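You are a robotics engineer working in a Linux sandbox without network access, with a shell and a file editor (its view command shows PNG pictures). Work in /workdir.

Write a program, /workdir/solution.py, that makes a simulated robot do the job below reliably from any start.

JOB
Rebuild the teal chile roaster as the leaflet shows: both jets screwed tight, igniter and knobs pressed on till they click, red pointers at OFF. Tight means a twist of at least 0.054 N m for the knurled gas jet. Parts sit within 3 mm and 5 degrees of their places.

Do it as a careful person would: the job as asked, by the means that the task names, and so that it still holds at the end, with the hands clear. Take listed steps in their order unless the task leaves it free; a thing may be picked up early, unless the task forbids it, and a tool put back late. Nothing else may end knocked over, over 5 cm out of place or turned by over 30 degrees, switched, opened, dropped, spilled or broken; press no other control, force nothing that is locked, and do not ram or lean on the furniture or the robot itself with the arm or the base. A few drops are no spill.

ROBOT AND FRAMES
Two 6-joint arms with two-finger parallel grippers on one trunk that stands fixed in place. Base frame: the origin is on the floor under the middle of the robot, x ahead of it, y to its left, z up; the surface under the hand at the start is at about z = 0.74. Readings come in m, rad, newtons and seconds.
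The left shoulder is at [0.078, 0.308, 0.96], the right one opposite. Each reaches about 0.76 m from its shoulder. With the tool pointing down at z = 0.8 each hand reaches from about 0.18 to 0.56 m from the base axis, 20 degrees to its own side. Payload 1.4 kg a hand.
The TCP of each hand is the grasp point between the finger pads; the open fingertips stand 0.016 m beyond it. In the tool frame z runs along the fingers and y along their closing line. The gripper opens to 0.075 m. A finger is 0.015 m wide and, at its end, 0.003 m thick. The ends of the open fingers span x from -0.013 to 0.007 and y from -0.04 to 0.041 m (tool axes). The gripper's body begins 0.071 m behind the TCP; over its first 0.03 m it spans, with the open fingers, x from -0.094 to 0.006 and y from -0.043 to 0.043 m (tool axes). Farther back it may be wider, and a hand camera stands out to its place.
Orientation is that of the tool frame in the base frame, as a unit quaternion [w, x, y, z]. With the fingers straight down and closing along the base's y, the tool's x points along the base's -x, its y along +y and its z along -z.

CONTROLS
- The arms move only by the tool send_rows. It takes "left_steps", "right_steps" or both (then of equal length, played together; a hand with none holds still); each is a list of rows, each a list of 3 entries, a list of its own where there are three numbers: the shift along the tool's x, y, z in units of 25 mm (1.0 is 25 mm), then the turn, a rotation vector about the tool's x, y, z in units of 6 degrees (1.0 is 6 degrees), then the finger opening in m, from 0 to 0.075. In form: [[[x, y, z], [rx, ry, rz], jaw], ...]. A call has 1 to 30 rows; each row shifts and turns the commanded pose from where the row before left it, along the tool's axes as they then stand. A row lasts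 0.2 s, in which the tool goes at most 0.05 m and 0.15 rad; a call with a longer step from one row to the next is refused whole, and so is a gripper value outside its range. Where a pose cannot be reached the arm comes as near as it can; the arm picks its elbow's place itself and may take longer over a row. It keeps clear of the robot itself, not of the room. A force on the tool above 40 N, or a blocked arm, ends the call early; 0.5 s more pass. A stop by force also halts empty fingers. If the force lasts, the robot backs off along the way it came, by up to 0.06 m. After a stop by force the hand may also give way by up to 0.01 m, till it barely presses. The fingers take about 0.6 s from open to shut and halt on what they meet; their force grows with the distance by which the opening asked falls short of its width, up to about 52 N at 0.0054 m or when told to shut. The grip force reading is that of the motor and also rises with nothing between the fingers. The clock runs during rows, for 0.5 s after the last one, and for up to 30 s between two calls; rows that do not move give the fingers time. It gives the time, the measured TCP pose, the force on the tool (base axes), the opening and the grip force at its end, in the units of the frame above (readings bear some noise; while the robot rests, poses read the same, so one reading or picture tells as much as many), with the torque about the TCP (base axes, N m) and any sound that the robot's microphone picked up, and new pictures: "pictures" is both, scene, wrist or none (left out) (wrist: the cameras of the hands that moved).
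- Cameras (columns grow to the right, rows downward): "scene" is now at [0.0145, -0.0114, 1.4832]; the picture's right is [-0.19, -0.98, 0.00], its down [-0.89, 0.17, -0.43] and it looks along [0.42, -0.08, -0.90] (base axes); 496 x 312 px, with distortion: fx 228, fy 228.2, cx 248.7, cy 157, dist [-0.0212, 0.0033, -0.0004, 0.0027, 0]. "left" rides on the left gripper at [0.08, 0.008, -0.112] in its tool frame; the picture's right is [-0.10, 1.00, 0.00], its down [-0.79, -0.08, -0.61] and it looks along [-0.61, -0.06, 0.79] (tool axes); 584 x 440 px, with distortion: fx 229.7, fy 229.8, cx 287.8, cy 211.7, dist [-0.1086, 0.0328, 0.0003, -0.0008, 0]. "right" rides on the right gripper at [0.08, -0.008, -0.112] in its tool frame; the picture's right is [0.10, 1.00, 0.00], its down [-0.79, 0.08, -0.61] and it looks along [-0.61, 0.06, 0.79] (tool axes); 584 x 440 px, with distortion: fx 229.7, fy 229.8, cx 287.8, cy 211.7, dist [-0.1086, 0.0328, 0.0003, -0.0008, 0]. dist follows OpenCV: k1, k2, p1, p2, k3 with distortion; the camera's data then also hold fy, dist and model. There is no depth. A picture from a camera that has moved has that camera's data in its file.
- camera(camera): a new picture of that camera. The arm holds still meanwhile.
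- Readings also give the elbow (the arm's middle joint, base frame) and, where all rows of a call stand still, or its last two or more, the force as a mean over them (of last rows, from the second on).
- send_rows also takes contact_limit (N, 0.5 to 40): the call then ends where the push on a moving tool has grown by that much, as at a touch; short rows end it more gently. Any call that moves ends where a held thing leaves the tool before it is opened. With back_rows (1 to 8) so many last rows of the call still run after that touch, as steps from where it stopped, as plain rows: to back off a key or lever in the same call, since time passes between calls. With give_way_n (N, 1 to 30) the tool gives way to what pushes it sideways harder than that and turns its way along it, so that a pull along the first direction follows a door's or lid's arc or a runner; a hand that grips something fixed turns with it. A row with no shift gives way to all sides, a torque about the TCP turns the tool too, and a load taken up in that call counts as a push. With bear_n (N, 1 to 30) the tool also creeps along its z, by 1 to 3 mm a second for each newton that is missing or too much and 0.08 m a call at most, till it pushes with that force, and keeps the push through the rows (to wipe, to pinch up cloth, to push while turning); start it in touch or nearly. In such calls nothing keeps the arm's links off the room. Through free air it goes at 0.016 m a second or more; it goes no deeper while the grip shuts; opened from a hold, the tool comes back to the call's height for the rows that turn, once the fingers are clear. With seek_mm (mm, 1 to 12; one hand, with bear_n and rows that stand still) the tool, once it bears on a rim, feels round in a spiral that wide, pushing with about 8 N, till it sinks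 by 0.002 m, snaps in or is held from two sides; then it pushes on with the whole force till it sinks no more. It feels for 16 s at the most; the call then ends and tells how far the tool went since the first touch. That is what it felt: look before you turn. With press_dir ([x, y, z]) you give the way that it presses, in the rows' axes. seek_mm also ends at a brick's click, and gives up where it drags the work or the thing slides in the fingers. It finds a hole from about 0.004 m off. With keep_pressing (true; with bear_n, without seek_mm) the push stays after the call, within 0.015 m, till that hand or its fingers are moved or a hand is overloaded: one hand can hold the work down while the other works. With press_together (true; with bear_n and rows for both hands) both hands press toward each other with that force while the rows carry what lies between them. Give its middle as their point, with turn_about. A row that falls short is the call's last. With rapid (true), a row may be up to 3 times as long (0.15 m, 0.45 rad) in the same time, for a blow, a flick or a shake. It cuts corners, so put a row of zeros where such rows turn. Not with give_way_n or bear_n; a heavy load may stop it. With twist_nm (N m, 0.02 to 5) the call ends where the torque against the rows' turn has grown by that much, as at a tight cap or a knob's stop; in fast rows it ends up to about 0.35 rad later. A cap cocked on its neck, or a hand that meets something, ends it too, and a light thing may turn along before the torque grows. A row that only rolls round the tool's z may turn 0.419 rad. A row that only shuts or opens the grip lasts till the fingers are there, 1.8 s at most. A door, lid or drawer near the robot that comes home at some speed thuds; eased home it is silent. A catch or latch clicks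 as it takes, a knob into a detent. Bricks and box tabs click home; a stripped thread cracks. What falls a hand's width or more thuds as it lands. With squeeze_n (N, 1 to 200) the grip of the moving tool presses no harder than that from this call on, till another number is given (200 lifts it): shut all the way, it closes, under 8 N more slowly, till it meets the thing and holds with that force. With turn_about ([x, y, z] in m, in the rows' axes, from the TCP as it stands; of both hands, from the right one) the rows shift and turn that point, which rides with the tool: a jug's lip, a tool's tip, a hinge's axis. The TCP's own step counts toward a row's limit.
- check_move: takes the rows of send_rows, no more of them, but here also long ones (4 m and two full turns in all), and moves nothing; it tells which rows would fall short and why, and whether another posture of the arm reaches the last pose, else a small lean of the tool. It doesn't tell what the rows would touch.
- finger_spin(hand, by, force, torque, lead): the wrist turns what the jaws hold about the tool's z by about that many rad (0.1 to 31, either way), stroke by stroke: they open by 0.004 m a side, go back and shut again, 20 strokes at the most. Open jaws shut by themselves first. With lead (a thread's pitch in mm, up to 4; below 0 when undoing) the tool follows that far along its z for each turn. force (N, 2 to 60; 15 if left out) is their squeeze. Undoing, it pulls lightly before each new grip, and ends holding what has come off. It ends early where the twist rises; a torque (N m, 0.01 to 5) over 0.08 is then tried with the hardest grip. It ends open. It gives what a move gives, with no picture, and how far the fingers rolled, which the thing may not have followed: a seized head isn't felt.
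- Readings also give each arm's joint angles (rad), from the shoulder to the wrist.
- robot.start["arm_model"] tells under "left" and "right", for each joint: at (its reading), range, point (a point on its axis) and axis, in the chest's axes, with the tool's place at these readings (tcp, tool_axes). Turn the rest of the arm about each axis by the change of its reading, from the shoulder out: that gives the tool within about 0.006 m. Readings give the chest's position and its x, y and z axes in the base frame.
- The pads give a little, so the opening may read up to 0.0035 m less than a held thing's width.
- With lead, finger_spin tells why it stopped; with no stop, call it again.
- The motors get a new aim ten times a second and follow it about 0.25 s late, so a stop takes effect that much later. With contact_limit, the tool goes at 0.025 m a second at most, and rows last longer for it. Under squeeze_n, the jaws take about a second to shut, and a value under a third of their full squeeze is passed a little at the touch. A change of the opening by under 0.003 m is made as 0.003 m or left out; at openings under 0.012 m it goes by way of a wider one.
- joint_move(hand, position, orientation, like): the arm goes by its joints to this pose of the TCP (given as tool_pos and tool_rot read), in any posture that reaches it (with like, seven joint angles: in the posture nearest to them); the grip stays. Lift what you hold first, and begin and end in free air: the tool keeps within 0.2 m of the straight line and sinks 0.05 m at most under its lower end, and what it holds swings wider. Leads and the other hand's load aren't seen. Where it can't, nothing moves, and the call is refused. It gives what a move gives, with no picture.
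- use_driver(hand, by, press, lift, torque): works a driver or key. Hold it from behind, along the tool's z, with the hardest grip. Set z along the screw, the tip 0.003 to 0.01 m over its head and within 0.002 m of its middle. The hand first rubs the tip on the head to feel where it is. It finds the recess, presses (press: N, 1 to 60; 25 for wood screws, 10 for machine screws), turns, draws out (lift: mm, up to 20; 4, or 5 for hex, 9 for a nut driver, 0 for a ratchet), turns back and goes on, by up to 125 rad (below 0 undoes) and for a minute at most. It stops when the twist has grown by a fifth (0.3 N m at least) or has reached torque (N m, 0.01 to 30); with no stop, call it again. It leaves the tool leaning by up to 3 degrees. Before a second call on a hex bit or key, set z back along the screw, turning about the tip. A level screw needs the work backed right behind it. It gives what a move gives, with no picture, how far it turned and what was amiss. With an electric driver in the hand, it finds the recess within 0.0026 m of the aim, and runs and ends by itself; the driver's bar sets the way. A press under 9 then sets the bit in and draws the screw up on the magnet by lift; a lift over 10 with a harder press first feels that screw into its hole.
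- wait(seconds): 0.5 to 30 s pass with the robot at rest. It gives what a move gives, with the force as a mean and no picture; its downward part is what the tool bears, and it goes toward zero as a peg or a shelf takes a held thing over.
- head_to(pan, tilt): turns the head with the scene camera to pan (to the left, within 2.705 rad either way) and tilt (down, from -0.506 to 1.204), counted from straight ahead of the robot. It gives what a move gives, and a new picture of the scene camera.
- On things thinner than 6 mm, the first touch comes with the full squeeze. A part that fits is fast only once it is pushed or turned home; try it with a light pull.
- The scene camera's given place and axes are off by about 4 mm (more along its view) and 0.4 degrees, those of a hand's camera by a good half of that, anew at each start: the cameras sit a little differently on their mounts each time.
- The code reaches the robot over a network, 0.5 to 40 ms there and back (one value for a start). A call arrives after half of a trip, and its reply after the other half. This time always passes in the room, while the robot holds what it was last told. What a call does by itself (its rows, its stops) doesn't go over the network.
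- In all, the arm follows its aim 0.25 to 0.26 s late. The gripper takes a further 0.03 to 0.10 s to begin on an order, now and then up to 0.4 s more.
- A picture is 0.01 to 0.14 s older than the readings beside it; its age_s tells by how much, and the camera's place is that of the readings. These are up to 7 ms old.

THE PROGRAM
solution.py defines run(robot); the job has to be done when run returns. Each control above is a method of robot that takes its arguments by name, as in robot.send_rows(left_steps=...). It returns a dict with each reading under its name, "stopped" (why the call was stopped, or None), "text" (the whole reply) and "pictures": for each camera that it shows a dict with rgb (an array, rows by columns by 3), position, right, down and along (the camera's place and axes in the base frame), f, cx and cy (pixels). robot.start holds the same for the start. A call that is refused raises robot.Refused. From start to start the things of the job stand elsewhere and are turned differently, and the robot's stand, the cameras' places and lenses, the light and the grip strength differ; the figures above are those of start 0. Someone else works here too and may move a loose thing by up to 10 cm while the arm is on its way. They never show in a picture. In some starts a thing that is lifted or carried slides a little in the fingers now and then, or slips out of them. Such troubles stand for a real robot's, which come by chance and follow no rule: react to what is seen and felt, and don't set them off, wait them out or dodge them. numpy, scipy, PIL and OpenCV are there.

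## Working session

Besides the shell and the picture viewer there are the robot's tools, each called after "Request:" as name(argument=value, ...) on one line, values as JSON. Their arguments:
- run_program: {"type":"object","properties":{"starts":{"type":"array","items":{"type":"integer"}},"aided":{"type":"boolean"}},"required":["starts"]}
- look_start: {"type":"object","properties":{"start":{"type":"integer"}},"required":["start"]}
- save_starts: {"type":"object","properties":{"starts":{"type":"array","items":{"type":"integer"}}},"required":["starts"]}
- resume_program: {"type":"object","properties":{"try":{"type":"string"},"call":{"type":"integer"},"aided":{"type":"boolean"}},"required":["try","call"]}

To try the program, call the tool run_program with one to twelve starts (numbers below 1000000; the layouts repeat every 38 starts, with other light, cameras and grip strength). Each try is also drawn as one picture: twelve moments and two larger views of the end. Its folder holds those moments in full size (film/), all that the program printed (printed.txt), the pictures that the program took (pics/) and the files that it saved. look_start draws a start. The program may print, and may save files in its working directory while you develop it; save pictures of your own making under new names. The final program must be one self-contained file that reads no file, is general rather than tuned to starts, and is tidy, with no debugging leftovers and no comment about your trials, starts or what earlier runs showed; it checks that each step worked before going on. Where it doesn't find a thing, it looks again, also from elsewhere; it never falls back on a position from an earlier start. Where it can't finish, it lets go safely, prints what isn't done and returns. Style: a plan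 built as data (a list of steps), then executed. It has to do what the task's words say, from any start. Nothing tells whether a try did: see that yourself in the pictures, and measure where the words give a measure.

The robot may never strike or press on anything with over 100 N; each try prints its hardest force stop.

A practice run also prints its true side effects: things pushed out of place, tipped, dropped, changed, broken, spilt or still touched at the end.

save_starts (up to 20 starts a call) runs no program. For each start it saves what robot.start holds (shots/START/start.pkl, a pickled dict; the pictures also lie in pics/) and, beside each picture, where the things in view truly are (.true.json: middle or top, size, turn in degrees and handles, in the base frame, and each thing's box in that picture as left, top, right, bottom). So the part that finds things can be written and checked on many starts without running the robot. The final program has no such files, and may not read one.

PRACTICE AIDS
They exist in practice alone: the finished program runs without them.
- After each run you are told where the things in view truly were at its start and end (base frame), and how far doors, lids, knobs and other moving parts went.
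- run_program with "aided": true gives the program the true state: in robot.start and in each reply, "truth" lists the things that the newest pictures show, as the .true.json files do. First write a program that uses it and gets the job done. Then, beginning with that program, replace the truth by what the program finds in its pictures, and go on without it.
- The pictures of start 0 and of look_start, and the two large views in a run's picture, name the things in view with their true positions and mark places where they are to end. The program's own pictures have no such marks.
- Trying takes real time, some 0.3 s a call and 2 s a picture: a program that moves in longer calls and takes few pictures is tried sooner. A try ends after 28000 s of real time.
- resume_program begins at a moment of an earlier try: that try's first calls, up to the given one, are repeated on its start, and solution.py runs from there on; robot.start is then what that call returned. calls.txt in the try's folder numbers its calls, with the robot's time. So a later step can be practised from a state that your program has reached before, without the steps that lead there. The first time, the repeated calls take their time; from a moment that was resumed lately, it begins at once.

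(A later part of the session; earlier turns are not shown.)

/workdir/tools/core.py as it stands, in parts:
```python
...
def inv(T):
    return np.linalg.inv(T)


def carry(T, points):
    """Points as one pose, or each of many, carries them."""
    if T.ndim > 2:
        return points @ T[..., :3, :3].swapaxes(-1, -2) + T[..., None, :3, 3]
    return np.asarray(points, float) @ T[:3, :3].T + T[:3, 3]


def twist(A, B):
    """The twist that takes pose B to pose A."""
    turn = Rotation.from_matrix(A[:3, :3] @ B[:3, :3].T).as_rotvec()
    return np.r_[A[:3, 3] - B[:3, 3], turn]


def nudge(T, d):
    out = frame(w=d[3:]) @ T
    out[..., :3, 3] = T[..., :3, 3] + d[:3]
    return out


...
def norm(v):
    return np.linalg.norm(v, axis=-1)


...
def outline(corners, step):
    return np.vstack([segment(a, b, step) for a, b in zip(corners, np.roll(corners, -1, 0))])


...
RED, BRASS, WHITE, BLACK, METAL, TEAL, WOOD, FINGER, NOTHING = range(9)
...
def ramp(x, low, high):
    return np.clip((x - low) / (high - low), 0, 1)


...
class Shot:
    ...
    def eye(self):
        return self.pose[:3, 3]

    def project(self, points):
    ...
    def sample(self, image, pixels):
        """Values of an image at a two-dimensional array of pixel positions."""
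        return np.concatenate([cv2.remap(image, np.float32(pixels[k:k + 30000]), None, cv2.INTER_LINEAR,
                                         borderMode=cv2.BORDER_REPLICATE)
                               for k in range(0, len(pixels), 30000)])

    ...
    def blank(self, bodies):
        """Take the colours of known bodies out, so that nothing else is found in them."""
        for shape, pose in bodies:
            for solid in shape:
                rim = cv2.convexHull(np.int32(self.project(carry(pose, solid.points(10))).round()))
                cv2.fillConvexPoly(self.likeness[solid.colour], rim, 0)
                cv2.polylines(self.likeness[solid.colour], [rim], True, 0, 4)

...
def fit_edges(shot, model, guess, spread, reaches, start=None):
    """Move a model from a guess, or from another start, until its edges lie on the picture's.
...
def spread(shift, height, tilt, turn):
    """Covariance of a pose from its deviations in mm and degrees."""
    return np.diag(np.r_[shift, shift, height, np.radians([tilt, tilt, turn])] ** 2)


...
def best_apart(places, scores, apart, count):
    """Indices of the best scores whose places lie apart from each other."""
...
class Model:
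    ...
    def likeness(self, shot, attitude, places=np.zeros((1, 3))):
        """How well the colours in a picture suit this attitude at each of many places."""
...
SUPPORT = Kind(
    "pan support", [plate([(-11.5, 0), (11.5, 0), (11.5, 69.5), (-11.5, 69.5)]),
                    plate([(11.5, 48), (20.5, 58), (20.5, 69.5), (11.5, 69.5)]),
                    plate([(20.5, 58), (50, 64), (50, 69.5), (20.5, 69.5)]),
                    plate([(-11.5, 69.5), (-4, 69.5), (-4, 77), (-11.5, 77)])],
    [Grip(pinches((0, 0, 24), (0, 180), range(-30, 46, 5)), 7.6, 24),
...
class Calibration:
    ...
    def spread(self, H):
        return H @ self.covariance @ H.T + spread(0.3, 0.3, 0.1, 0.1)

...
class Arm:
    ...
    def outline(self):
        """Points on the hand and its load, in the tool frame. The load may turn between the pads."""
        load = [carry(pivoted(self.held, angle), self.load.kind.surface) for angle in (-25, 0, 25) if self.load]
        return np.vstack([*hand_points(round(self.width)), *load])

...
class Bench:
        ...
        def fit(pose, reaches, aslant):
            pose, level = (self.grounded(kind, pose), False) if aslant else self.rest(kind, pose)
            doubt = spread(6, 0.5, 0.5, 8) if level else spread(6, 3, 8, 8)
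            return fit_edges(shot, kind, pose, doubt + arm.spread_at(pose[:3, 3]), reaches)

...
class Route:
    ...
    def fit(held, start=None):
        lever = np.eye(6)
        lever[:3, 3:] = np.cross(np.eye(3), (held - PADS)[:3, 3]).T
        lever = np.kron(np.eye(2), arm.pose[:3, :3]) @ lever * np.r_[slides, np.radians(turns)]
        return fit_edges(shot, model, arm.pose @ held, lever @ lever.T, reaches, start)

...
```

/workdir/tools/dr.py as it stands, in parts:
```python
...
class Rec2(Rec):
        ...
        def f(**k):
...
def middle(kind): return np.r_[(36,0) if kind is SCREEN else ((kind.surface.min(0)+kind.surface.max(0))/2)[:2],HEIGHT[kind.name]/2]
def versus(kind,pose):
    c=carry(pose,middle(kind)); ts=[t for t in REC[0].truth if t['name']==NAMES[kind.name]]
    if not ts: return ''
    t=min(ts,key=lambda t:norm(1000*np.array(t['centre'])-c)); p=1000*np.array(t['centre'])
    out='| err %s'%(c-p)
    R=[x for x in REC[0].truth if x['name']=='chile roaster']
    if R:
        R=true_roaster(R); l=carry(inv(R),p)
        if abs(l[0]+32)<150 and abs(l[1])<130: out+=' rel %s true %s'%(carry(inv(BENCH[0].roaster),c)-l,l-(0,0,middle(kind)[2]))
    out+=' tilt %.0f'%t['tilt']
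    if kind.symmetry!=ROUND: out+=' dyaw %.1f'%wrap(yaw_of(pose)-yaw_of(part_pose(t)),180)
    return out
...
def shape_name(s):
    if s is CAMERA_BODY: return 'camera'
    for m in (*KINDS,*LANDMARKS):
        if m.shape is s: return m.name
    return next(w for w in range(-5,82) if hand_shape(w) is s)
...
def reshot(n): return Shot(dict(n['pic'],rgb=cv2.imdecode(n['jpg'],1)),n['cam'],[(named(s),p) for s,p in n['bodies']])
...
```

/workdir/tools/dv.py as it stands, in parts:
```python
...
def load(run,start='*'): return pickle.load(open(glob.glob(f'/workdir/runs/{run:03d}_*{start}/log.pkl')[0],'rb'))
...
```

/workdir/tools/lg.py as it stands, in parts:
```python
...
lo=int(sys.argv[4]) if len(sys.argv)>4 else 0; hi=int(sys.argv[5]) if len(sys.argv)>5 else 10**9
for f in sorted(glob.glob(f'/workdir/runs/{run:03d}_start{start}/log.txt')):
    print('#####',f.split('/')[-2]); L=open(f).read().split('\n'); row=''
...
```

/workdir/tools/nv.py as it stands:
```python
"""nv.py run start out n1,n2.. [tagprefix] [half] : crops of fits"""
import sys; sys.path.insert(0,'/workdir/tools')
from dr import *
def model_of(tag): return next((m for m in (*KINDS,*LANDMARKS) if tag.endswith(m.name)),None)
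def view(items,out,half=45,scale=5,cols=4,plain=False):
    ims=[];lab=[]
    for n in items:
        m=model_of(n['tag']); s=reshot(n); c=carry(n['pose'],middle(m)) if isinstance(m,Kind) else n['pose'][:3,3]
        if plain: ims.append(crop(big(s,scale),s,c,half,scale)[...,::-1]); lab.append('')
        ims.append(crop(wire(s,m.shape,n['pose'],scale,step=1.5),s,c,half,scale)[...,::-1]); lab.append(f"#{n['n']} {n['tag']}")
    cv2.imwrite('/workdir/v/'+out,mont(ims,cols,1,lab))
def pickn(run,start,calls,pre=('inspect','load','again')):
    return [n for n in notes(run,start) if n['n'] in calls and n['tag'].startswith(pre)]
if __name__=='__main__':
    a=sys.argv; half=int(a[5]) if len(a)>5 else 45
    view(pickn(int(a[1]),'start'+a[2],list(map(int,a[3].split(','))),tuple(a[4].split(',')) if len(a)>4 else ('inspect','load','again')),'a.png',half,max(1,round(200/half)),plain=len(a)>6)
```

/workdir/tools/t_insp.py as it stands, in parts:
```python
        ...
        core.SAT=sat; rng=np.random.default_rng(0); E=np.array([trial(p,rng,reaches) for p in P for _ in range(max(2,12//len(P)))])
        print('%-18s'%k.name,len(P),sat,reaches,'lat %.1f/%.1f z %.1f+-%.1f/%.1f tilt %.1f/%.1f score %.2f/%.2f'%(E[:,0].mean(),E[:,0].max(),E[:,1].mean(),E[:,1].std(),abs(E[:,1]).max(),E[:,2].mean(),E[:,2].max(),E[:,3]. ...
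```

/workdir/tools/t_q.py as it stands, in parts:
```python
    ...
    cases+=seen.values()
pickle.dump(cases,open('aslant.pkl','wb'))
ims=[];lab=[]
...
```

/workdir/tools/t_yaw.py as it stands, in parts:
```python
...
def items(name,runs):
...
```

View /workdir/v/a.png

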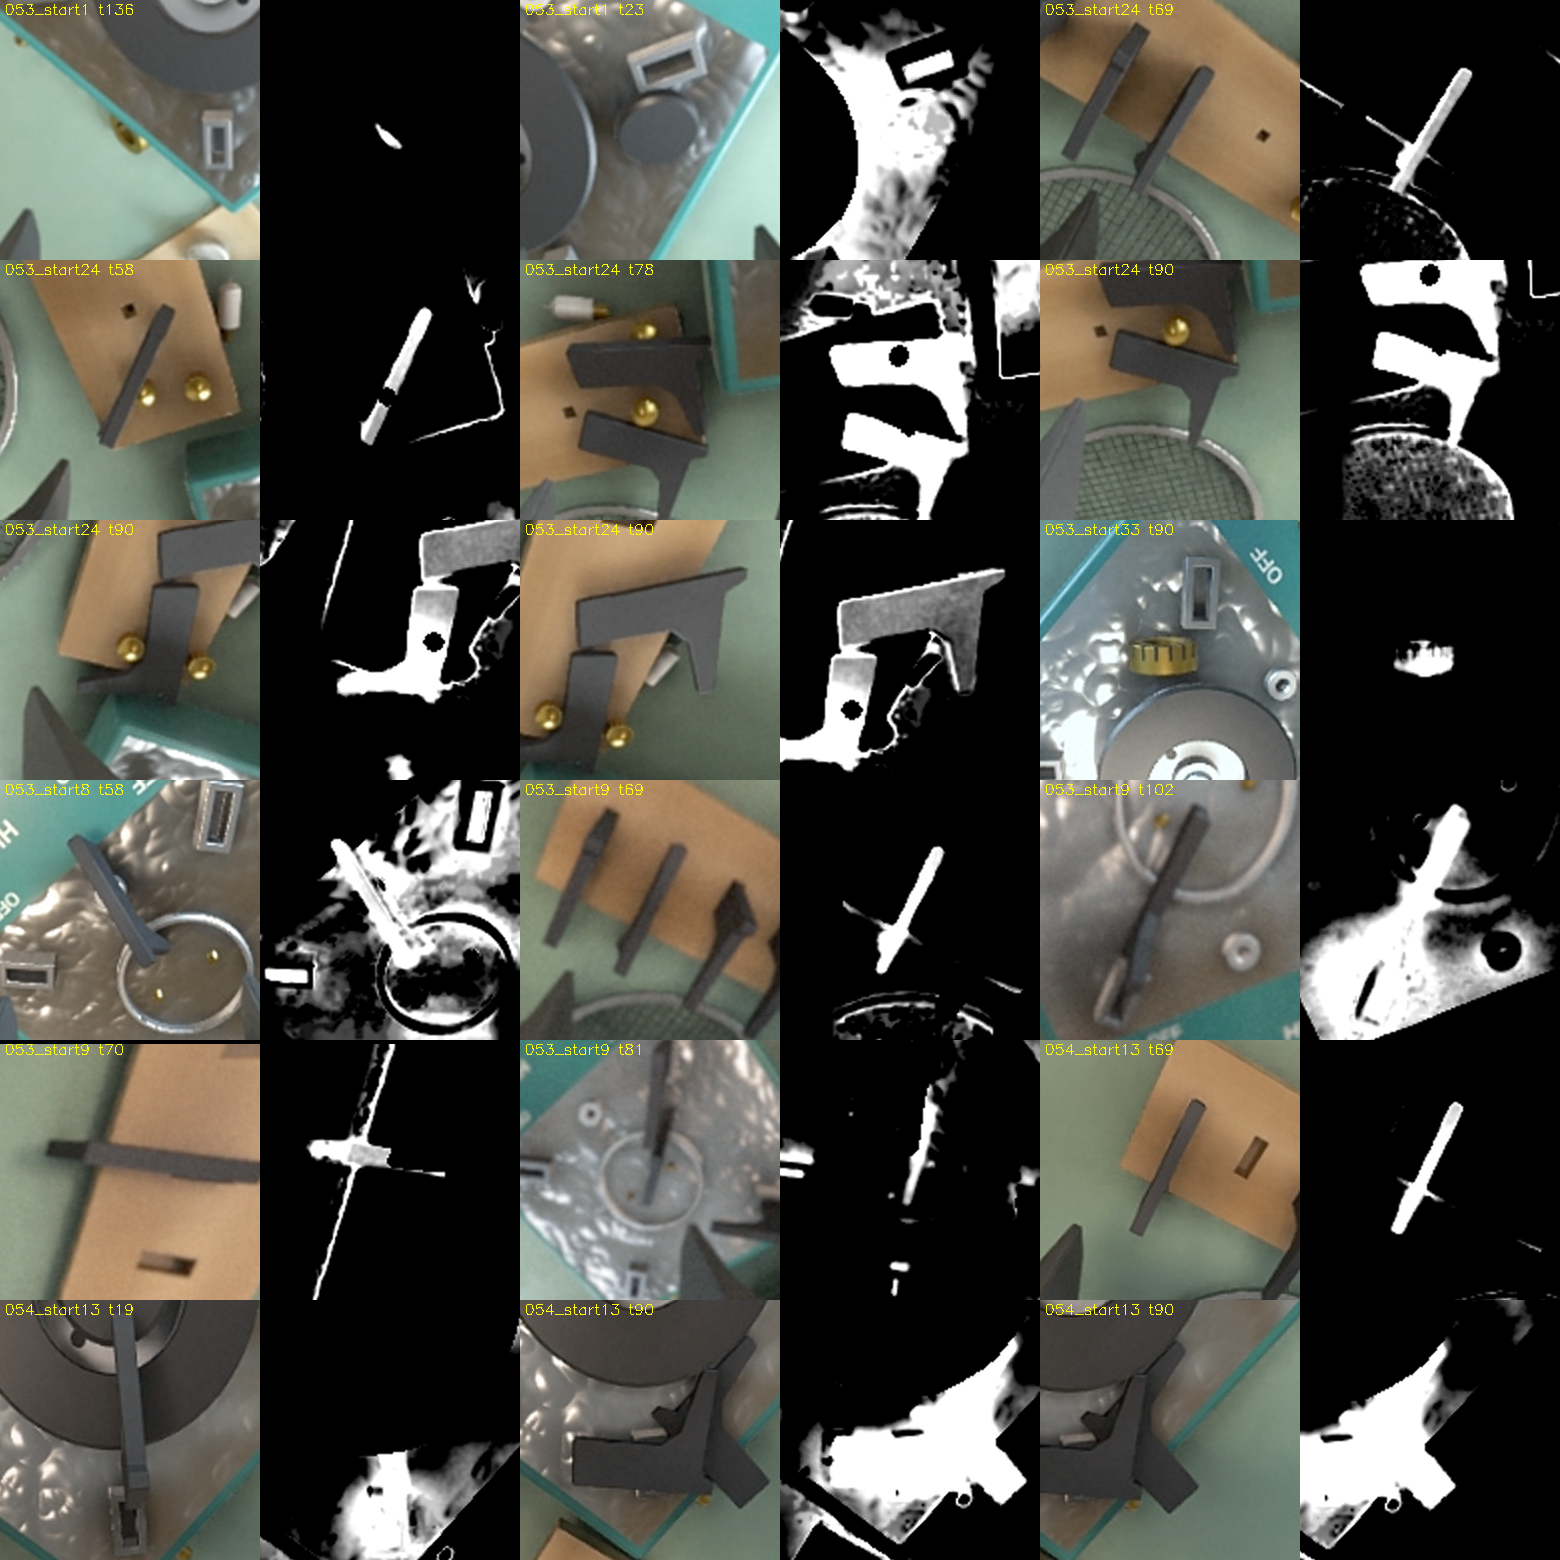

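```bash
cd /workdir/tools; cat > t_find.py <<'E'
from nv import *
import core
def signs(kind, shot, bodies):
    colour = kind.shape[0].colour
    stands_out = cv2.morphologyEx(shot.bands[..., colour].copy(), cv2.MORPH_TOPHAT, np.ones((45, 45)))
    shot.likeness[colour] = shot.likeness[colour] * ramp(stands_out, 0.08, 0.25)
    for shape, pose in bodies:
        for solid in shape:
            if solid.colour==colour:
                rim = cv2.convexHull(np.int32(shot.project(carry(pose, solid.points(10))).round()))
                cv2.fillConvexPoly(shot.likeness[colour], rim, 0.45); cv2.polylines(shot.likeness[colour], [rim], True, 0.45, 4)
    return np.float32((2 * shot.likeness[colour] - 1) * shot.unhidden)
def fit_views(shots, kind, pose, doubt):
    fits = [fit_edges(shot, kind, pose, doubt, (6, 4, 2, 2)) for shot in shots]
    pull = sum((fit.information + inv(doubt)) @ twist(fit.pose, pose) for fit in fits)
    return nudge(pose, inv(sum(fit.information for fit in fits) + inv(doubt)) @ pull), fits
def likeliest_pose(kind, shots, maps, point):
    rng = np.random.default_rng(0)
    colour = kind.shape[0].colour
    core_ = kind.cores[colour][:40]; mid=core_.mean(0)
    def cover(poses, blur):
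        points, total = carry(poses, core_), 0
        for shot, image in zip(shots, maps):
            pixels = shot.project(points)
            d = pixels - pixels.mean(1, keepdims=True)
            area = np.sqrt(np.linalg.det(d.swapaxes(1, 2) @ d / len(core_) + np.eye(2)))
            total += area * shot.sample(cv2.GaussianBlur(image, (0, 0), blur), pixels).mean(1)
        return total
    places = point + rng.uniform(-1, 1, (60000, 1, 3)) * (65, 65, 45)
    strength = sum(shot.sample(cv2.GaussianBlur(image, (0, 0), 1.5), shot.project(places)) for shot, image in zip(shots, maps))[:, 0]
    places = places[np.argsort(strength)[-400:], 0]
    poses = np.array([np.eye(4)] * 20000)
    poses[:, :3, :3] = Rotation.random(len(poses), random_state=0).as_matrix()
    poses[:, :3, 3] = rng.choice(places, len(poses)) - (poses[:, :3, :3] @ rng.choice(core_, len(poses))[..., None])[..., 0]
    marks=np.array([(0,0,0),(0,0,77),(50,0,67)]) if kind is SUPPORT else np.array([(0,0,-12),(0,0,25)])
    for size in np.geomspace(1, 0.15, 12):
        scores=cover(poses, 0.7+1.5*size)
        k=best_apart(carry(poses, marks).reshape(len(poses), -1), scores, 22, int(20+130*size))
        best = poses[k]; bs=scores[k]
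        poses = np.repeat(best, 30, 0)
        step = rng.normal(0, size, (len(poses), 6)) * (4, 4, 4, .2, .2, .2); step[::30] = 0
        centre = carry(poses, mid[None])[:, 0] + step[:, :3]
        poses[:, :3, :3] = Rotation.from_rotvec(step[:, 3:]).as_matrix() @ poses[:, :3, :3]
        poses[:, :3, 3] = centre - poses[:, :3, :3] @ mid
    out=[]
    for pose,c in zip(best[:14],bs):
        for _ in range(2): pose, fits = fit_views(shots, kind, pose, spread(2.5, 2.5, 4, 4))
        out.append((np.mean([f.score for f in fits])+0.3*c/bs[0], np.mean([f.score for f in fits]), c, pose))
    return max(out,key=lambda o:o[0]), [round(o[1],2) for o in out]
if __name__=='__main__':
  cases=pickle.load(open('aslant.pkl','rb')); items=[]
  for c in cases:
    if len(c['notes'])<2: continue
    kind=model_of(c['kind']); N=sorted(c['notes'],key=lambda n:norm(n['cam'][:3,3]-c['p']))[:3]
    shots=[reshot(n) for n in N]; t=time.time()
    maps=[signs(kind,s,[b for b in s.bodies if not isinstance(shape_name(b[0]),int)]) for s in shots]
    (m,s,cv,pose),all_=likeliest_pose(kind,shots,maps,c['p']+(12,-15,5))
    print(c['run'],c['kind'],c['p'],c['tilt'],len(N),'-> s%.2f c%.0f'%(s,cv),(carry(pose,middle(kind))-c['p']).round(),'tilt %.0f'%np.degrees(np.arccos(pose[2,2])),all_[:6],'%.1fs'%(time.time()-t),flush=True)
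    items+=[dict(n,pose=pose,tag=c['kind']) for n in N[:2]]
  view(items[:48],'a.png',55,2,cols=8)
E
python t_find.py
```

```text
053_start1 small flame ring [489.  56. 757.] 136 3 -> s0.73 c17 [ 8.  2. -9.] tilt 115 [np.float64(0.69), np.float64(0.73), np.float64(0.74), np.float64(0.75), np.float64(0.7), np.float64(0.6)] 2.3s
053_start1 small flame cover [315.  82. 810.] 23 3 -> s0.28 c113 [-10. -33.  -3.] tilt 141 [np.float64(0.13), np.float64(0.14), np.float64(0.14), np.float64(0.16), np.float64(0.2), np.float64(0.07)] 2.5s
053_start24 pan support [ 447. -281.  771.] 78 2 -> s0.20 c528 [-58.  -1.  74.] tilt 109 [np.float64(0.13), np.float64(0.17), np.float64(0.2), np.float64(0.08), np.float64(0.13), np.float64(0.17)] 2.2s
053_start24 pan support [ 497. -303.  766.] 90 2 -> s0.25 c405 [-94.  29.  37.] tilt 103 [np.float64(0.11), np.float64(0.15), np.float64(0.12), np.float64(0.15), np.float64(0.12), np.float64(0.21)] 2.1s
053_start24 pan support [ 453. -273.  766.] 90 3 -> s0.17 c1916 [-21. -71.  39.] tilt 102 [np.float64(0.09), np.float64(0.08), np.float64(0.1), np.float64(0.09), np.float64(0.07), np.float64(0.16)] 2.7s
053_start24 pan support [ 414. -324.  766.] 90 2 -> s0.24 c328 [14. 10. 30.] tilt 107 [np.float64(0.16), np.float64(0.2), np.float64(0.18), np.float64(0.15), np.float64(0.09), np.float64(0.24)] 2.0s
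053_start33 small flame ring [365.  75. 818.] 90 3 -> s0.84 c45 [-6.  1.  1.] tilt 90 [np.float64(0.25), np.float64(0.25), np.float64(0.84), np.float64(0.44), np.float64(0.34), np.float64(0.34)] 2.4s
053_start9 pan support [336. -18. 837.] 81 2 -> s0.44 c92 [  7.  16. -25.] tilt 57 [np.float64(0.31), np.float64(0.24), np.float64(0.44), np.float64(0.21), np.float64(0.26), np.float64(0.19)] 1.8s
054_start13 pan support [406. -71. 821.] 90 3 -> s0.29 c459 [-4.  4. 34.] tilt 90 [np.float64(0.26), np.float64(0.16), np.float64(0.19), np.float64(0.18), np.float64(0.23), np.float64(0.12)] 3.1s
054_start13 pan support [449. -41. 804.] 90 3 -> s0.24 c483 [-59.   1.  80.] tilt 99 [np.float64(0.17), np.float64(0.16), np.float64(0.14), np.float64(0.2), np.float64(0.15), np.float64(0.15)] 2.9s
054_start13 pan support [389. -83. 817.] 74 3 -> s0.32 c225 [-19.  -2.  18.] tilt 121 [np.float64(0.19), np.float64(0.21), np.float64(0.19), np.float64(0.32), np.float64(0.25), np.float64(0.28)] 2.6s
054_start17 pan support [ 455. -129.  764.] 76 3 -> s0.12 c492 [-13.  31.  31.] tilt 106 [np.float64(0.12), np.float64(0.11), np.float64(0.11), np.float64(0.1), np.float64(0.11), np.float64(0.11)] 2.9s
054_start2 pan support [191. 138. 768.] 90 3 -> s0.25 c329 [ 71. -68. 105.] tilt 120 [np.float64(0.25), np.float64(0.16), np.float64(0.22), np.float64(0.21), np.float64(0.21), np.float64(0.21)] 2.9s
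054_start2 pan support [287.  30. 835.] 65 3 -> s0.23 c605 [-11.  22.  62.] tilt 125 [np.float64(0.12), np.float64(0.13), np.float64(0.15), np.float64(0.23), np.float64(0.13), np.float64(0.2)] 3.1s
054_start2 pan support [257.  47. 814.] 106 3 -> s0.25 c606 [22.  5. 81.] tilt 124 [np.float64(0.16), np.float64(0.15), np.float64(0.25), np.float64(0.16), np.float64(0.1), np.float64(0.22)] 3.2s
054_start2 pan support [275.  35. 830.] 70 3 -> s0.28 c325 [12. 26. 44.] tilt 102 [np.float64(0.18), np.float64(0.16), np.float64(0.14), np.float64(0.16), np.float64(0.28), np.float64(0.18)] 3.4s
054_start2 pan support [246.  38. 812.] 104 3 -> s0.24 c326 [43. 25. 57.] tilt 98 [np.float64(0.18), np.float64(0.17), np.float64(0.24), np.float64(0.14), np.float64(0.21), np.float64(0.15)] 2.7s
054_start20 pan support [351. -36. 804.] 90 3 -> s0.30 c370 [-8. 54.  7.] tilt 80 [np.float64(0.21), np.float64(0.22), np.float64(0.3), np.float64(0.2), np.float64(0.2), np.float64(0.16)] 2.7s
054_start28 pan support [ 375. -106.  804.] 90 3 -> s0.30 c337 [-18.   6.  23.] tilt 117 [np.float64(0.19), np.float64(0.09), np.float64(0.08), np.float64(0.26), np.float64(0.16), np.float64(0.16)] 2.8s
```

View /workdir/v/a.png

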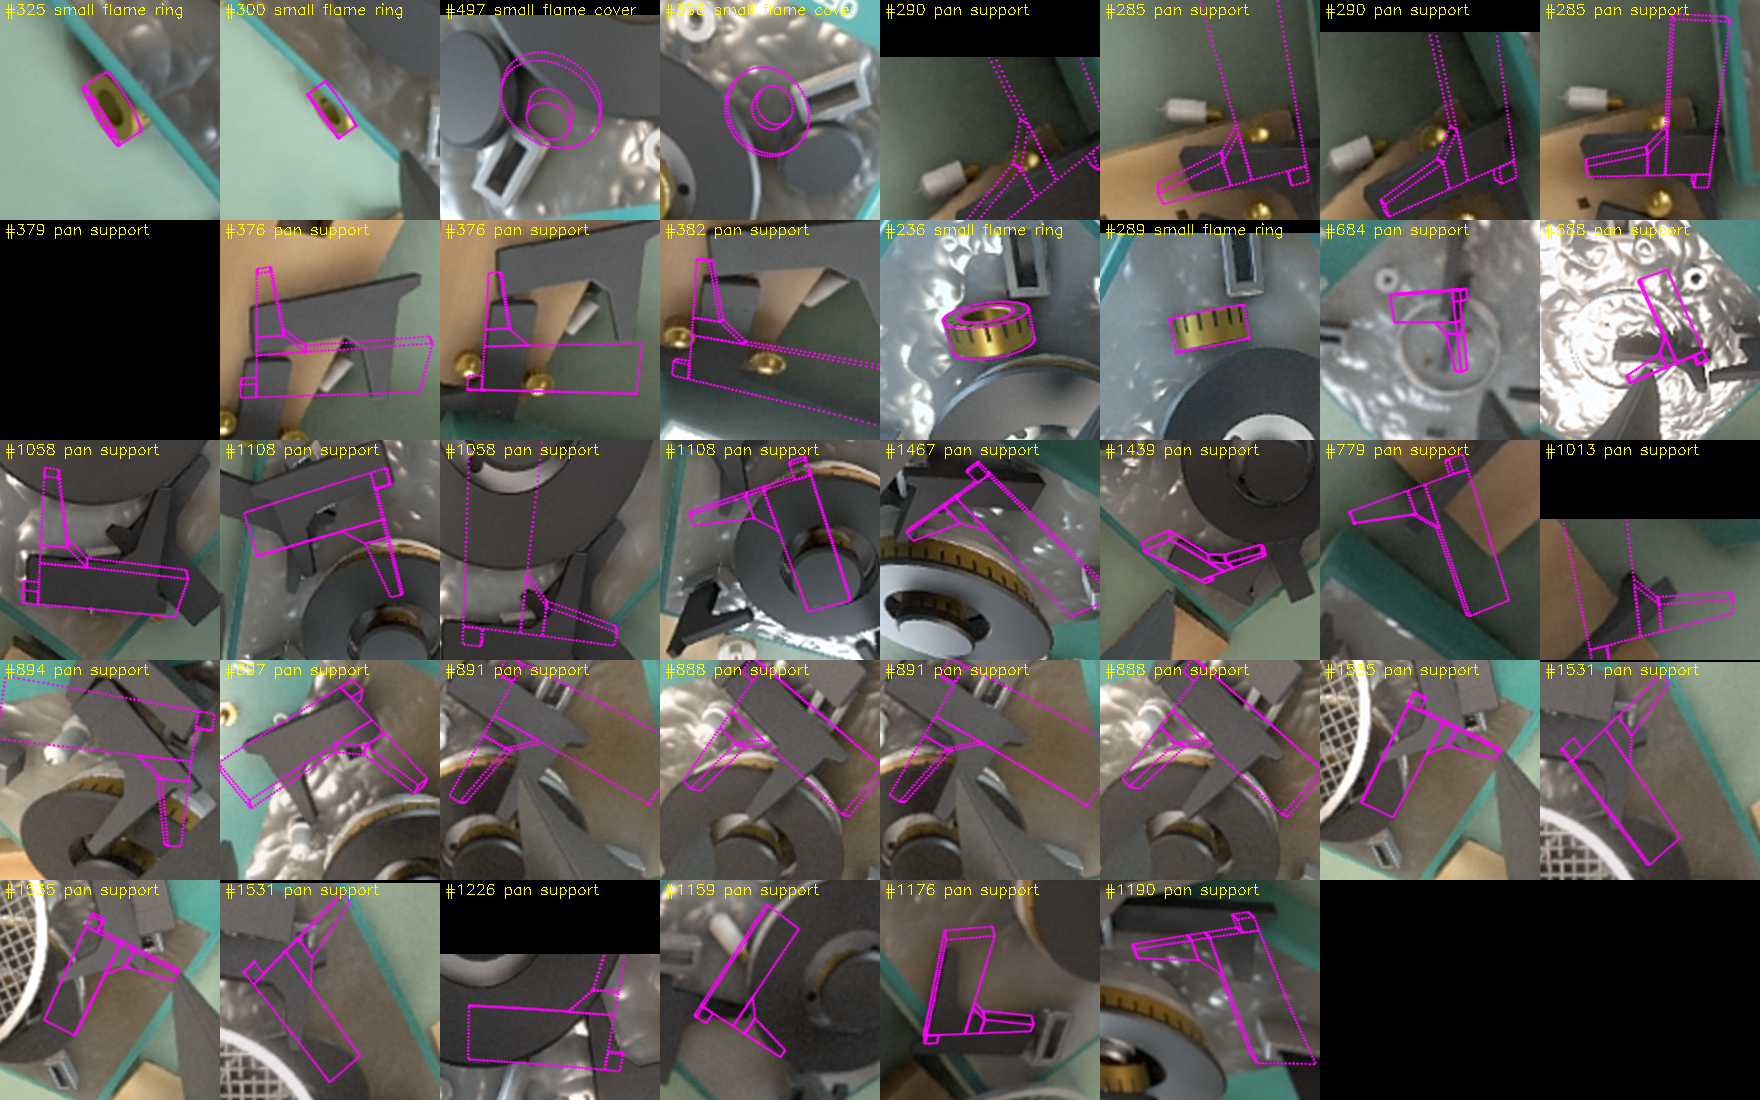

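```bash
cd /workdir/tools; cat > t_find.py <<'E'
from nv import *
import core
PROFILE=[(-11.5,0),(11.5,0),(11.5,48),(20.5,58),(50,64),(50,69.5),(-4,69.5),(-4,77),(-11.5,77)]
RIMS=outline(np.array([(x,0,z) for x,z in PROFILE]),6)
INNER=np.array([(0,0,6),(0,0,24),(0,0,42),(-3,0,62),(16,0,63),(38,0,66)],float)
def fit_views(shots, kind, pose, doubt):
    fits = [fit_edges(shot, kind, pose, doubt, (6, 4, 2, 2)) for shot in shots]
    pull = sum((fit.information + inv(doubt)) @ twist(fit.pose, pose) for fit in fits)
    return nudge(pose, inv(sum(fit.information for fit in fits) + inv(doubt)) @ pull), fits
def prep(shot):
    dark=shot.likeness[BLACK].copy()
    shot.blank([b for b in shot.bodies if b[0] is SUPPORT.shape])
    stands_out = cv2.morphologyEx(shot.bands[..., BLACK].copy(), cv2.MORPH_TOPHAT, np.ones((45, 45)))
    shot.dark=shot.likeness[BLACK]*(0.5+0.5*ramp(stands_out, 0.08, 0.25))*shot.unhidden+0.6*(1-shot.unhidden)
def slopes(shot, blur):
    band=shot.bands[...,BLACK]
    g=np.dstack(np.gradient(band)[::-1])*3
    g*= (cv2.dilate(shot.likeness[BLACK],np.ones((5,5)))*shot.unhidden/np.maximum(norm(g),0.15))[...,None]
    g=cv2.GaussianBlur(g,(0,0),blur)*blur/1.2
    return g/np.maximum(norm(g),1)[...,None]
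def outline_score(shot, g, poses):
    eye=((shot.eye-poses[:,:3,3])[:,None]@poses[:,:3,:3])
    out=np.cross((0,-1,0),RIMS[:,3:])*-1
    facing=np.sign(eye[...,1])
    side=np.sign(((eye-RIMS[:,:3])*out).sum(-1))
    points=RIMS[:,:3]+(-3.65*facing*side)[...,None]*(0,1,0)
    a,b=(shot.project(points_@poses[:,:3,:3].swapaxes(1,2)+poses[:,None,:3,3]) for points_ in (points,points+RIMS[:,3:]))
    t=b-a; length=norm(t); t=t/(length[...,None]+1e-9)
    G=shot.sample(g,a)
    across=(G[...,0]*t[...,1]-G[...,1]*t[...,0])*-facing
    r=np.maximum(across-0.7*abs((G*t).sum(-1)),0)
    w=length/length.max(1,keepdims=True)
    return (r*w).mean(1)
def likeliest_pose(kind, shots, point, truth=None):
    rng = np.random.default_rng(0); mid=INNER.mean(0)
    def inside(points): return np.mean([shot.sample(shot.dark, shot.project(points)).mean(1) for shot in shots],0)
    places = point + rng.uniform(-1, 1, (60000, 1, 3)) * (65, 65, 45)
    places = places[np.argsort(inside(places)+rng.normal(0,.03,len(places)))[-1500:], 0]
    poses = np.array([np.eye(4)] * 150000)
    poses[:, :3, :3] = Rotation.random(len(poses), random_state=0).as_matrix()
    poses[:, :3, 3] = rng.choice(places, len(poses)) - poses[:, :3, :3] @ (0,0,45)
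    poses=poses[np.argsort(inside(carry(poses,INNER)))[-15000:]]
    marks=INNER[[0,3,5]]
    for size in np.geomspace(1, 0.15, 10):
        scores=np.mean([outline_score(shot,slopes(shot,1+3*size),poses) for shot in shots],0)+0.3*inside(carry(poses,INNER))
        k=best_apart(carry(poses, marks).reshape(len(poses), -1), scores, 14, int(20+280*size**2))
        best = poses[k]; bs=scores[k]
        poses = np.repeat(best, 30, 0)
        step = rng.normal(0, size, (len(poses), 6)) * (3, 3, 3, .15, .15, .15); step[::30] = 0
        centre = carry(poses, mid[None])[:, 0] + step[:, :3]
        poses[:, :3, :3] = Rotation.from_rotvec(step[:, 3:]).as_matrix() @ poses[:, :3, :3]
        poses[:, :3, 3] = centre - poses[:, :3, :3] @ mid
    out=[]
    for pose,c in zip(best[:8],bs):
        for _ in range(2): pose, fits = fit_views(shots, kind, pose, spread(2.5, 2.5, 4, 4))
        out.append((np.mean([f.score for f in fits])+c, np.mean([f.score for f in fits]), c, pose))
    return max(out,key=lambda o:o[0]), ' '.join('%.2f/%.2f'%o[1:3] for o in out[:4])
if __name__=='__main__':
  cases=pickle.load(open('aslant.pkl','rb')); items=[]
  for c in cases:
    if len(c['notes'])<2 or 'support' not in c['kind']: continue
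    kind=model_of(c['kind']); N=sorted(c['notes'],key=lambda n:norm(n['cam'][:3,3]-c['p']))[:3]
    shots=[reshot(n) for n in N]; t=time.time()
    for s in shots: prep(s)
    (m,s,cv,pose),all_=likeliest_pose(kind,shots,c['p']+(12,-15,5))
    print(c['run'],c['p'],c['tilt'],len(N),'-> s%.2f c%.2f'%(s,cv),(carry(pose,middle(kind))-c['p']).round(),'tilt %.0f'%np.degrees(np.arccos(pose[2,2])),all_,'%.1fs'%(time.time()-t),flush=True)
    items+=[dict(n,pose=pose,tag=c['kind']) for n in N[:2]]
  view(items[:48],'a.png',55,2,cols=8)
E
python t_find.py
```

```text
053_start24 [ 447. -281.  771.] 78 2 -> s0.95 c0.75 [ 52. -27. -10.] tilt 90 0.95/0.75 0.94/0.74 0.83/0.70 0.75/0.70 2.3s
053_start24 [ 497. -303.  766.] 90 2 -> s0.93 c0.75 [ 2. -5. -4.] tilt 90 0.93/0.75 0.81/0.71 0.87/0.71 0.91/0.70 2.3s
053_start24 [ 453. -273.  766.] 90 3 -> s0.43 c0.48 [-2. -3. -7.] tilt 87 0.43/0.48 0.33/0.46 0.33/0.46 0.33/0.46 3.2s
053_start24 [ 414. -324.  766.] 90 2 -> s0.49 c0.45 [38. 52.  6.] tilt 119 0.38/0.50 0.39/0.50 0.41/0.48 0.37/0.46 2.2s
053_start9 [336. -18. 837.] 81 2 -> s0.93 c0.65 [-3. -0. -2.] tilt 78 0.61/0.66 0.93/0.65 0.80/0.65 0.90/0.62 2.2s
054_start13 [406. -71. 821.] 90 3 -> s0.87 c0.57 [ 36.  -7. -25.] tilt 97 0.61/0.61 0.64/0.60 0.81/0.60 0.35/0.58 3.1s
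054_start13 [449. -41. 804.] 90 3 -> s0.94 c0.61 [ 0.  0. -4.] tilt 116 0.81/0.67 0.75/0.63 0.83/0.63 0.72/0.62 3.1s
054_start13 [389. -83. 817.] 74 3 -> s0.86 c0.66 [  8.  -8. -23.] tilt 73 0.86/0.66 0.64/0.65 0.73/0.64 0.68/0.63 3.0s
054_start17 [ 455. -129.  764.] 76 3 -> s0.77 c0.62 [ 3. -1. -5.] tilt 78 0.77/0.62 0.78/0.56 0.79/0.56 0.80/0.54 3.3s
054_start2 [191. 138. 768.] 90 3 -> s0.49 c0.41 [ 82. -57.  10.] tilt 136 0.31/0.42 0.43/0.42 0.27/0.42 0.32/0.42 3.2s
054_start2 [287.  30. 835.] 65 3 -> s0.49 c0.51 [ 28. -43.  15.] tilt 130 0.00/0.52 0.29/0.52 0.40/0.52 0.22/0.52 3.0s
054_start2 [257.  47. 814.] 106 3 -> s0.52 c0.51 [ 73. -51.  31.] tilt 113 0.38/0.52 0.41/0.52 0.25/0.52 0.31/0.51 3.1s
054_start2 [275.  35. 830.] 70 3 -> s0.45 c0.53 [107.  17. -28.] tilt 146 0.28/0.54 0.45/0.53 0.36/0.53 0.16/0.53 2.9s
054_start2 [246.  38. 812.] 104 3 -> s0.62 c0.50 [ 11.  10. -36.] tilt 119 0.47/0.51 0.53/0.51 0.45/0.50 0.49/0.50 2.9s
054_start20 [351. -36. 804.] 90 3 -> s0.95 c0.70 [-4. -5. -2.] tilt 101 0.87/0.72 0.80/0.71 0.77/0.70 0.95/0.70 2.9s
054_start28 [ 375. -106.  804.] 90 3 -> s0.78 c0.68 [-2.  1.  1.] tilt 89 0.78/0.68 0.56/0.65 0.59/0.64 0.58/0.64 3.1s
```

View /workdir/v/a.png

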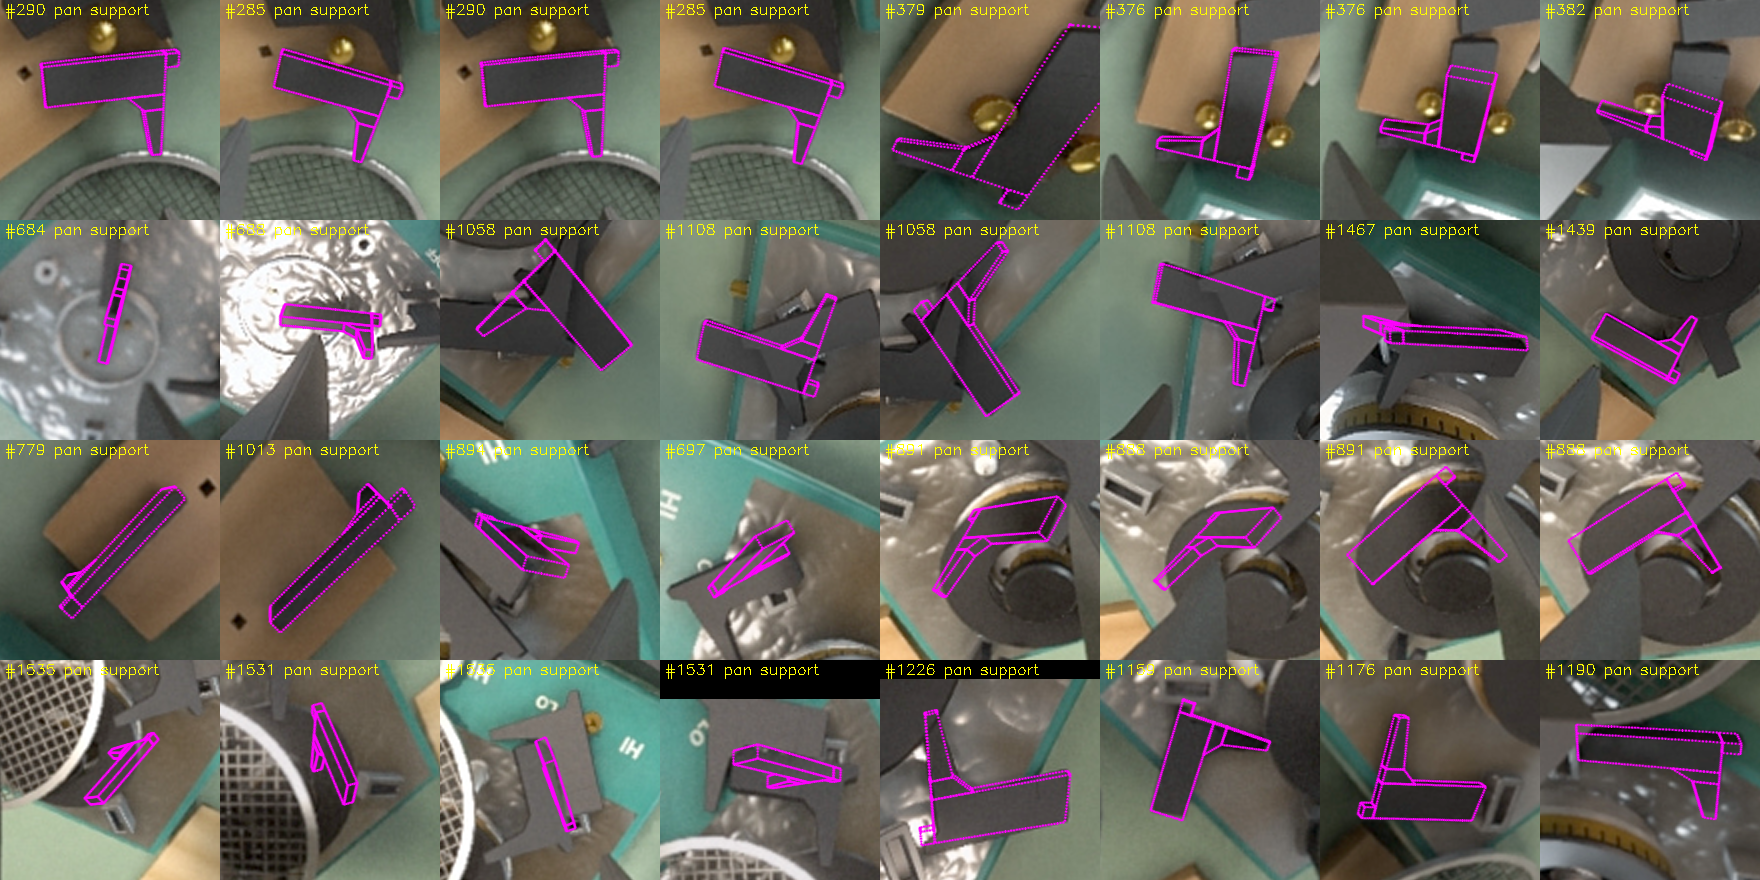

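```bash
cd /workdir/tools; cat > t_q.py <<'E'
import glob,re,numpy as np
for word in ('igniter','gas jet'):
  out=[]
  for r in (49,50,51,52,54):
    for f in sorted(glob.glob(f'/workdir/runs/{r:03d}_start*/log.txt')):
        cur='';D=[];lean=''
        for l in open(f):
            if '=====' in l: cur=l
            if word not in cur or 'seat_part' not in cur: continue
            if ' route ' in l: D=[]; m=re.findall(r'tilt (\S+)\)',l); lean='L' if float(m[0])>45 else 'u'
            if ' lowered ' in l: D.append(float(l.split(')')[1].split()[0]))
            if ' verdict ' in l: out.append((lean,l.split()[4][0],' '.join('%.1f'%d for d in D[-5:]))); D=[]
  for lean in 'uL':
    for v in 'TF': print(word,lean,v,' | '.join(o[2] for o in out if o[:2]==(lean,v))[:1100])
E
python t_q.py; grep -H "load igniter" ../runs/04[4-9]*/log.txt ../runs/05*/log.txt | awk '{for(i=1;i<=NF;i++) if($i ~ /^s0\./ && substr($i,2)+0<0.36) print $1,$i,$(i+1)}' | sed 's#../runs/##; s#/log.txt##' | tr '\n' ';'
```

```text
igniter u T -0.2 | -0.5 | -0.4 | 1.1 | 1.6 | 1.2 | 1.2 | 1.4 | 0.7 | 1.4 | 1.0 | 2.5 | 0.8 | 0.8 | -0.5 | 0.3 | 1.0 | 1.9
igniter u F 
igniter L T -0.6 | 6.5 8.3 0.4 | 7.1 7.2 -0.1 | 0.5 | 5.5 5.7 5.9 5.6 -1.9 | 6.8 7.1 -0.6 | 7.0 7.1 -0.2 | 4.9 7.2 5.0 6.3 -0.2 | 6.4 8.8 0.9 | 5.5 4.1 5.0 5.1 -0.7 | 10.2 10.1 2.5 | -2.9 | 4.9 5.1 3.2
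igniter L F 3.3 | -0.6 | 1.9 | -0.6 | 6.2 6.1 1.3 | 3.8
gas jet u T 4.9 4.8 0.3 | -0.8 | 1.1 | 6.2 6.1 1.5 | 1.9 | 6.0 6.0 1.6 | 5.3 5.3 1.1 | -0.1 | 0.2 | 1.9 | 5.1 4.7 0.6 | 2.6 | 1.7 | 1.1 | 1.0 | 0.7 | -0.5 | -0.8 | 0.8 | 4.7 4.6 0.2 | 5.5 5.5 0.9 | 0.7 | 5.3 5.2 5.1 0.3 | 0.1 | -0.1 | -1.2 | 1.3 | 0.0 | -0.2 | -0.6 | 2.0 | 5.9 5.9 1.9 | 4.5 4.4 0.3 | 0.1 | 0.2 | -0.0 | -0.5 | 0.8 | 1.4 | 1.0 | 5.8 5.3 5.7 1.1 | 7.1 7.0 2.4 | 0.9 | 1.4 | 1.2 | 0.8 | 1.2 | 0.3 | 0.5 | -0.8 | 5.2 5.5 0.5 | 4.4 4.1 4.0 4.3 -0.2 | 0.9 | -0.8 | 0.9 | 0.6 | 0.6 | 0.1 | 5.3 4.9 0.2 | 2.1 | 0.6 | 1.2 | 4.0 4.1 -0.1 | 0.3 | 0.0 | 0.9 | 4.9 4.7 0.4 | 1.2 | -0.4 | -0.7 | 0.3
gas jet u F 3.3 3.0 3.2 3.0 2.6 | 3.6 4.8 4.7 4.4 -2.0 | 5.5 5.3 5.4 5.6 -1.2 | 8.4 4.6
gas jet L T 3.6 4.5 0.1 | 3.0 3.3 -1.6
gas jet L F 1.5 | 1.9
044_start18:#431 s0.33 n42;046_start10:#488 s0.32 n44;046_start11:#437 s0.24 n46;046_start11:#447 s0.24 n45;046_start27:#484 s0.31 n52;046_start27:#494 s0.34 n52;046_start29:#396 s0.34 n45;049_start11:#514 s0.24 n48;049_start32:#449 s0.18 n44;049_start33:#390 s0.33 n43;049_start33:#453 s0.32 n44;052_start10:#429 s0.29 n42;052_start10:#439 s0.30 n47;052_start11:#464 s0.34 n46;052_start24:#431 s0.34 n52;052_start27:#450 s0.03 n42;052_start27:#460 s0.04 n44;052_start35:#385 s0.33 n20;053_start11:#513 s0.28 n43;053_start11:#523 s0.33 n43;053_start27:#568 s0.17 n53;053_start27:#578 s0.22 n54;053_start32:#529 s0.34 n42;054_start13:#508 s0.34 n52;054_start13:#568 s0.33 n52;054_start17:#392 s0.35 n51;054_start6:#484 s0.31 n48;054_start6:#494 s0.35 n46;054_start6:#553 s0.33 n46;054_start7:#450 s0.23 n21;
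```

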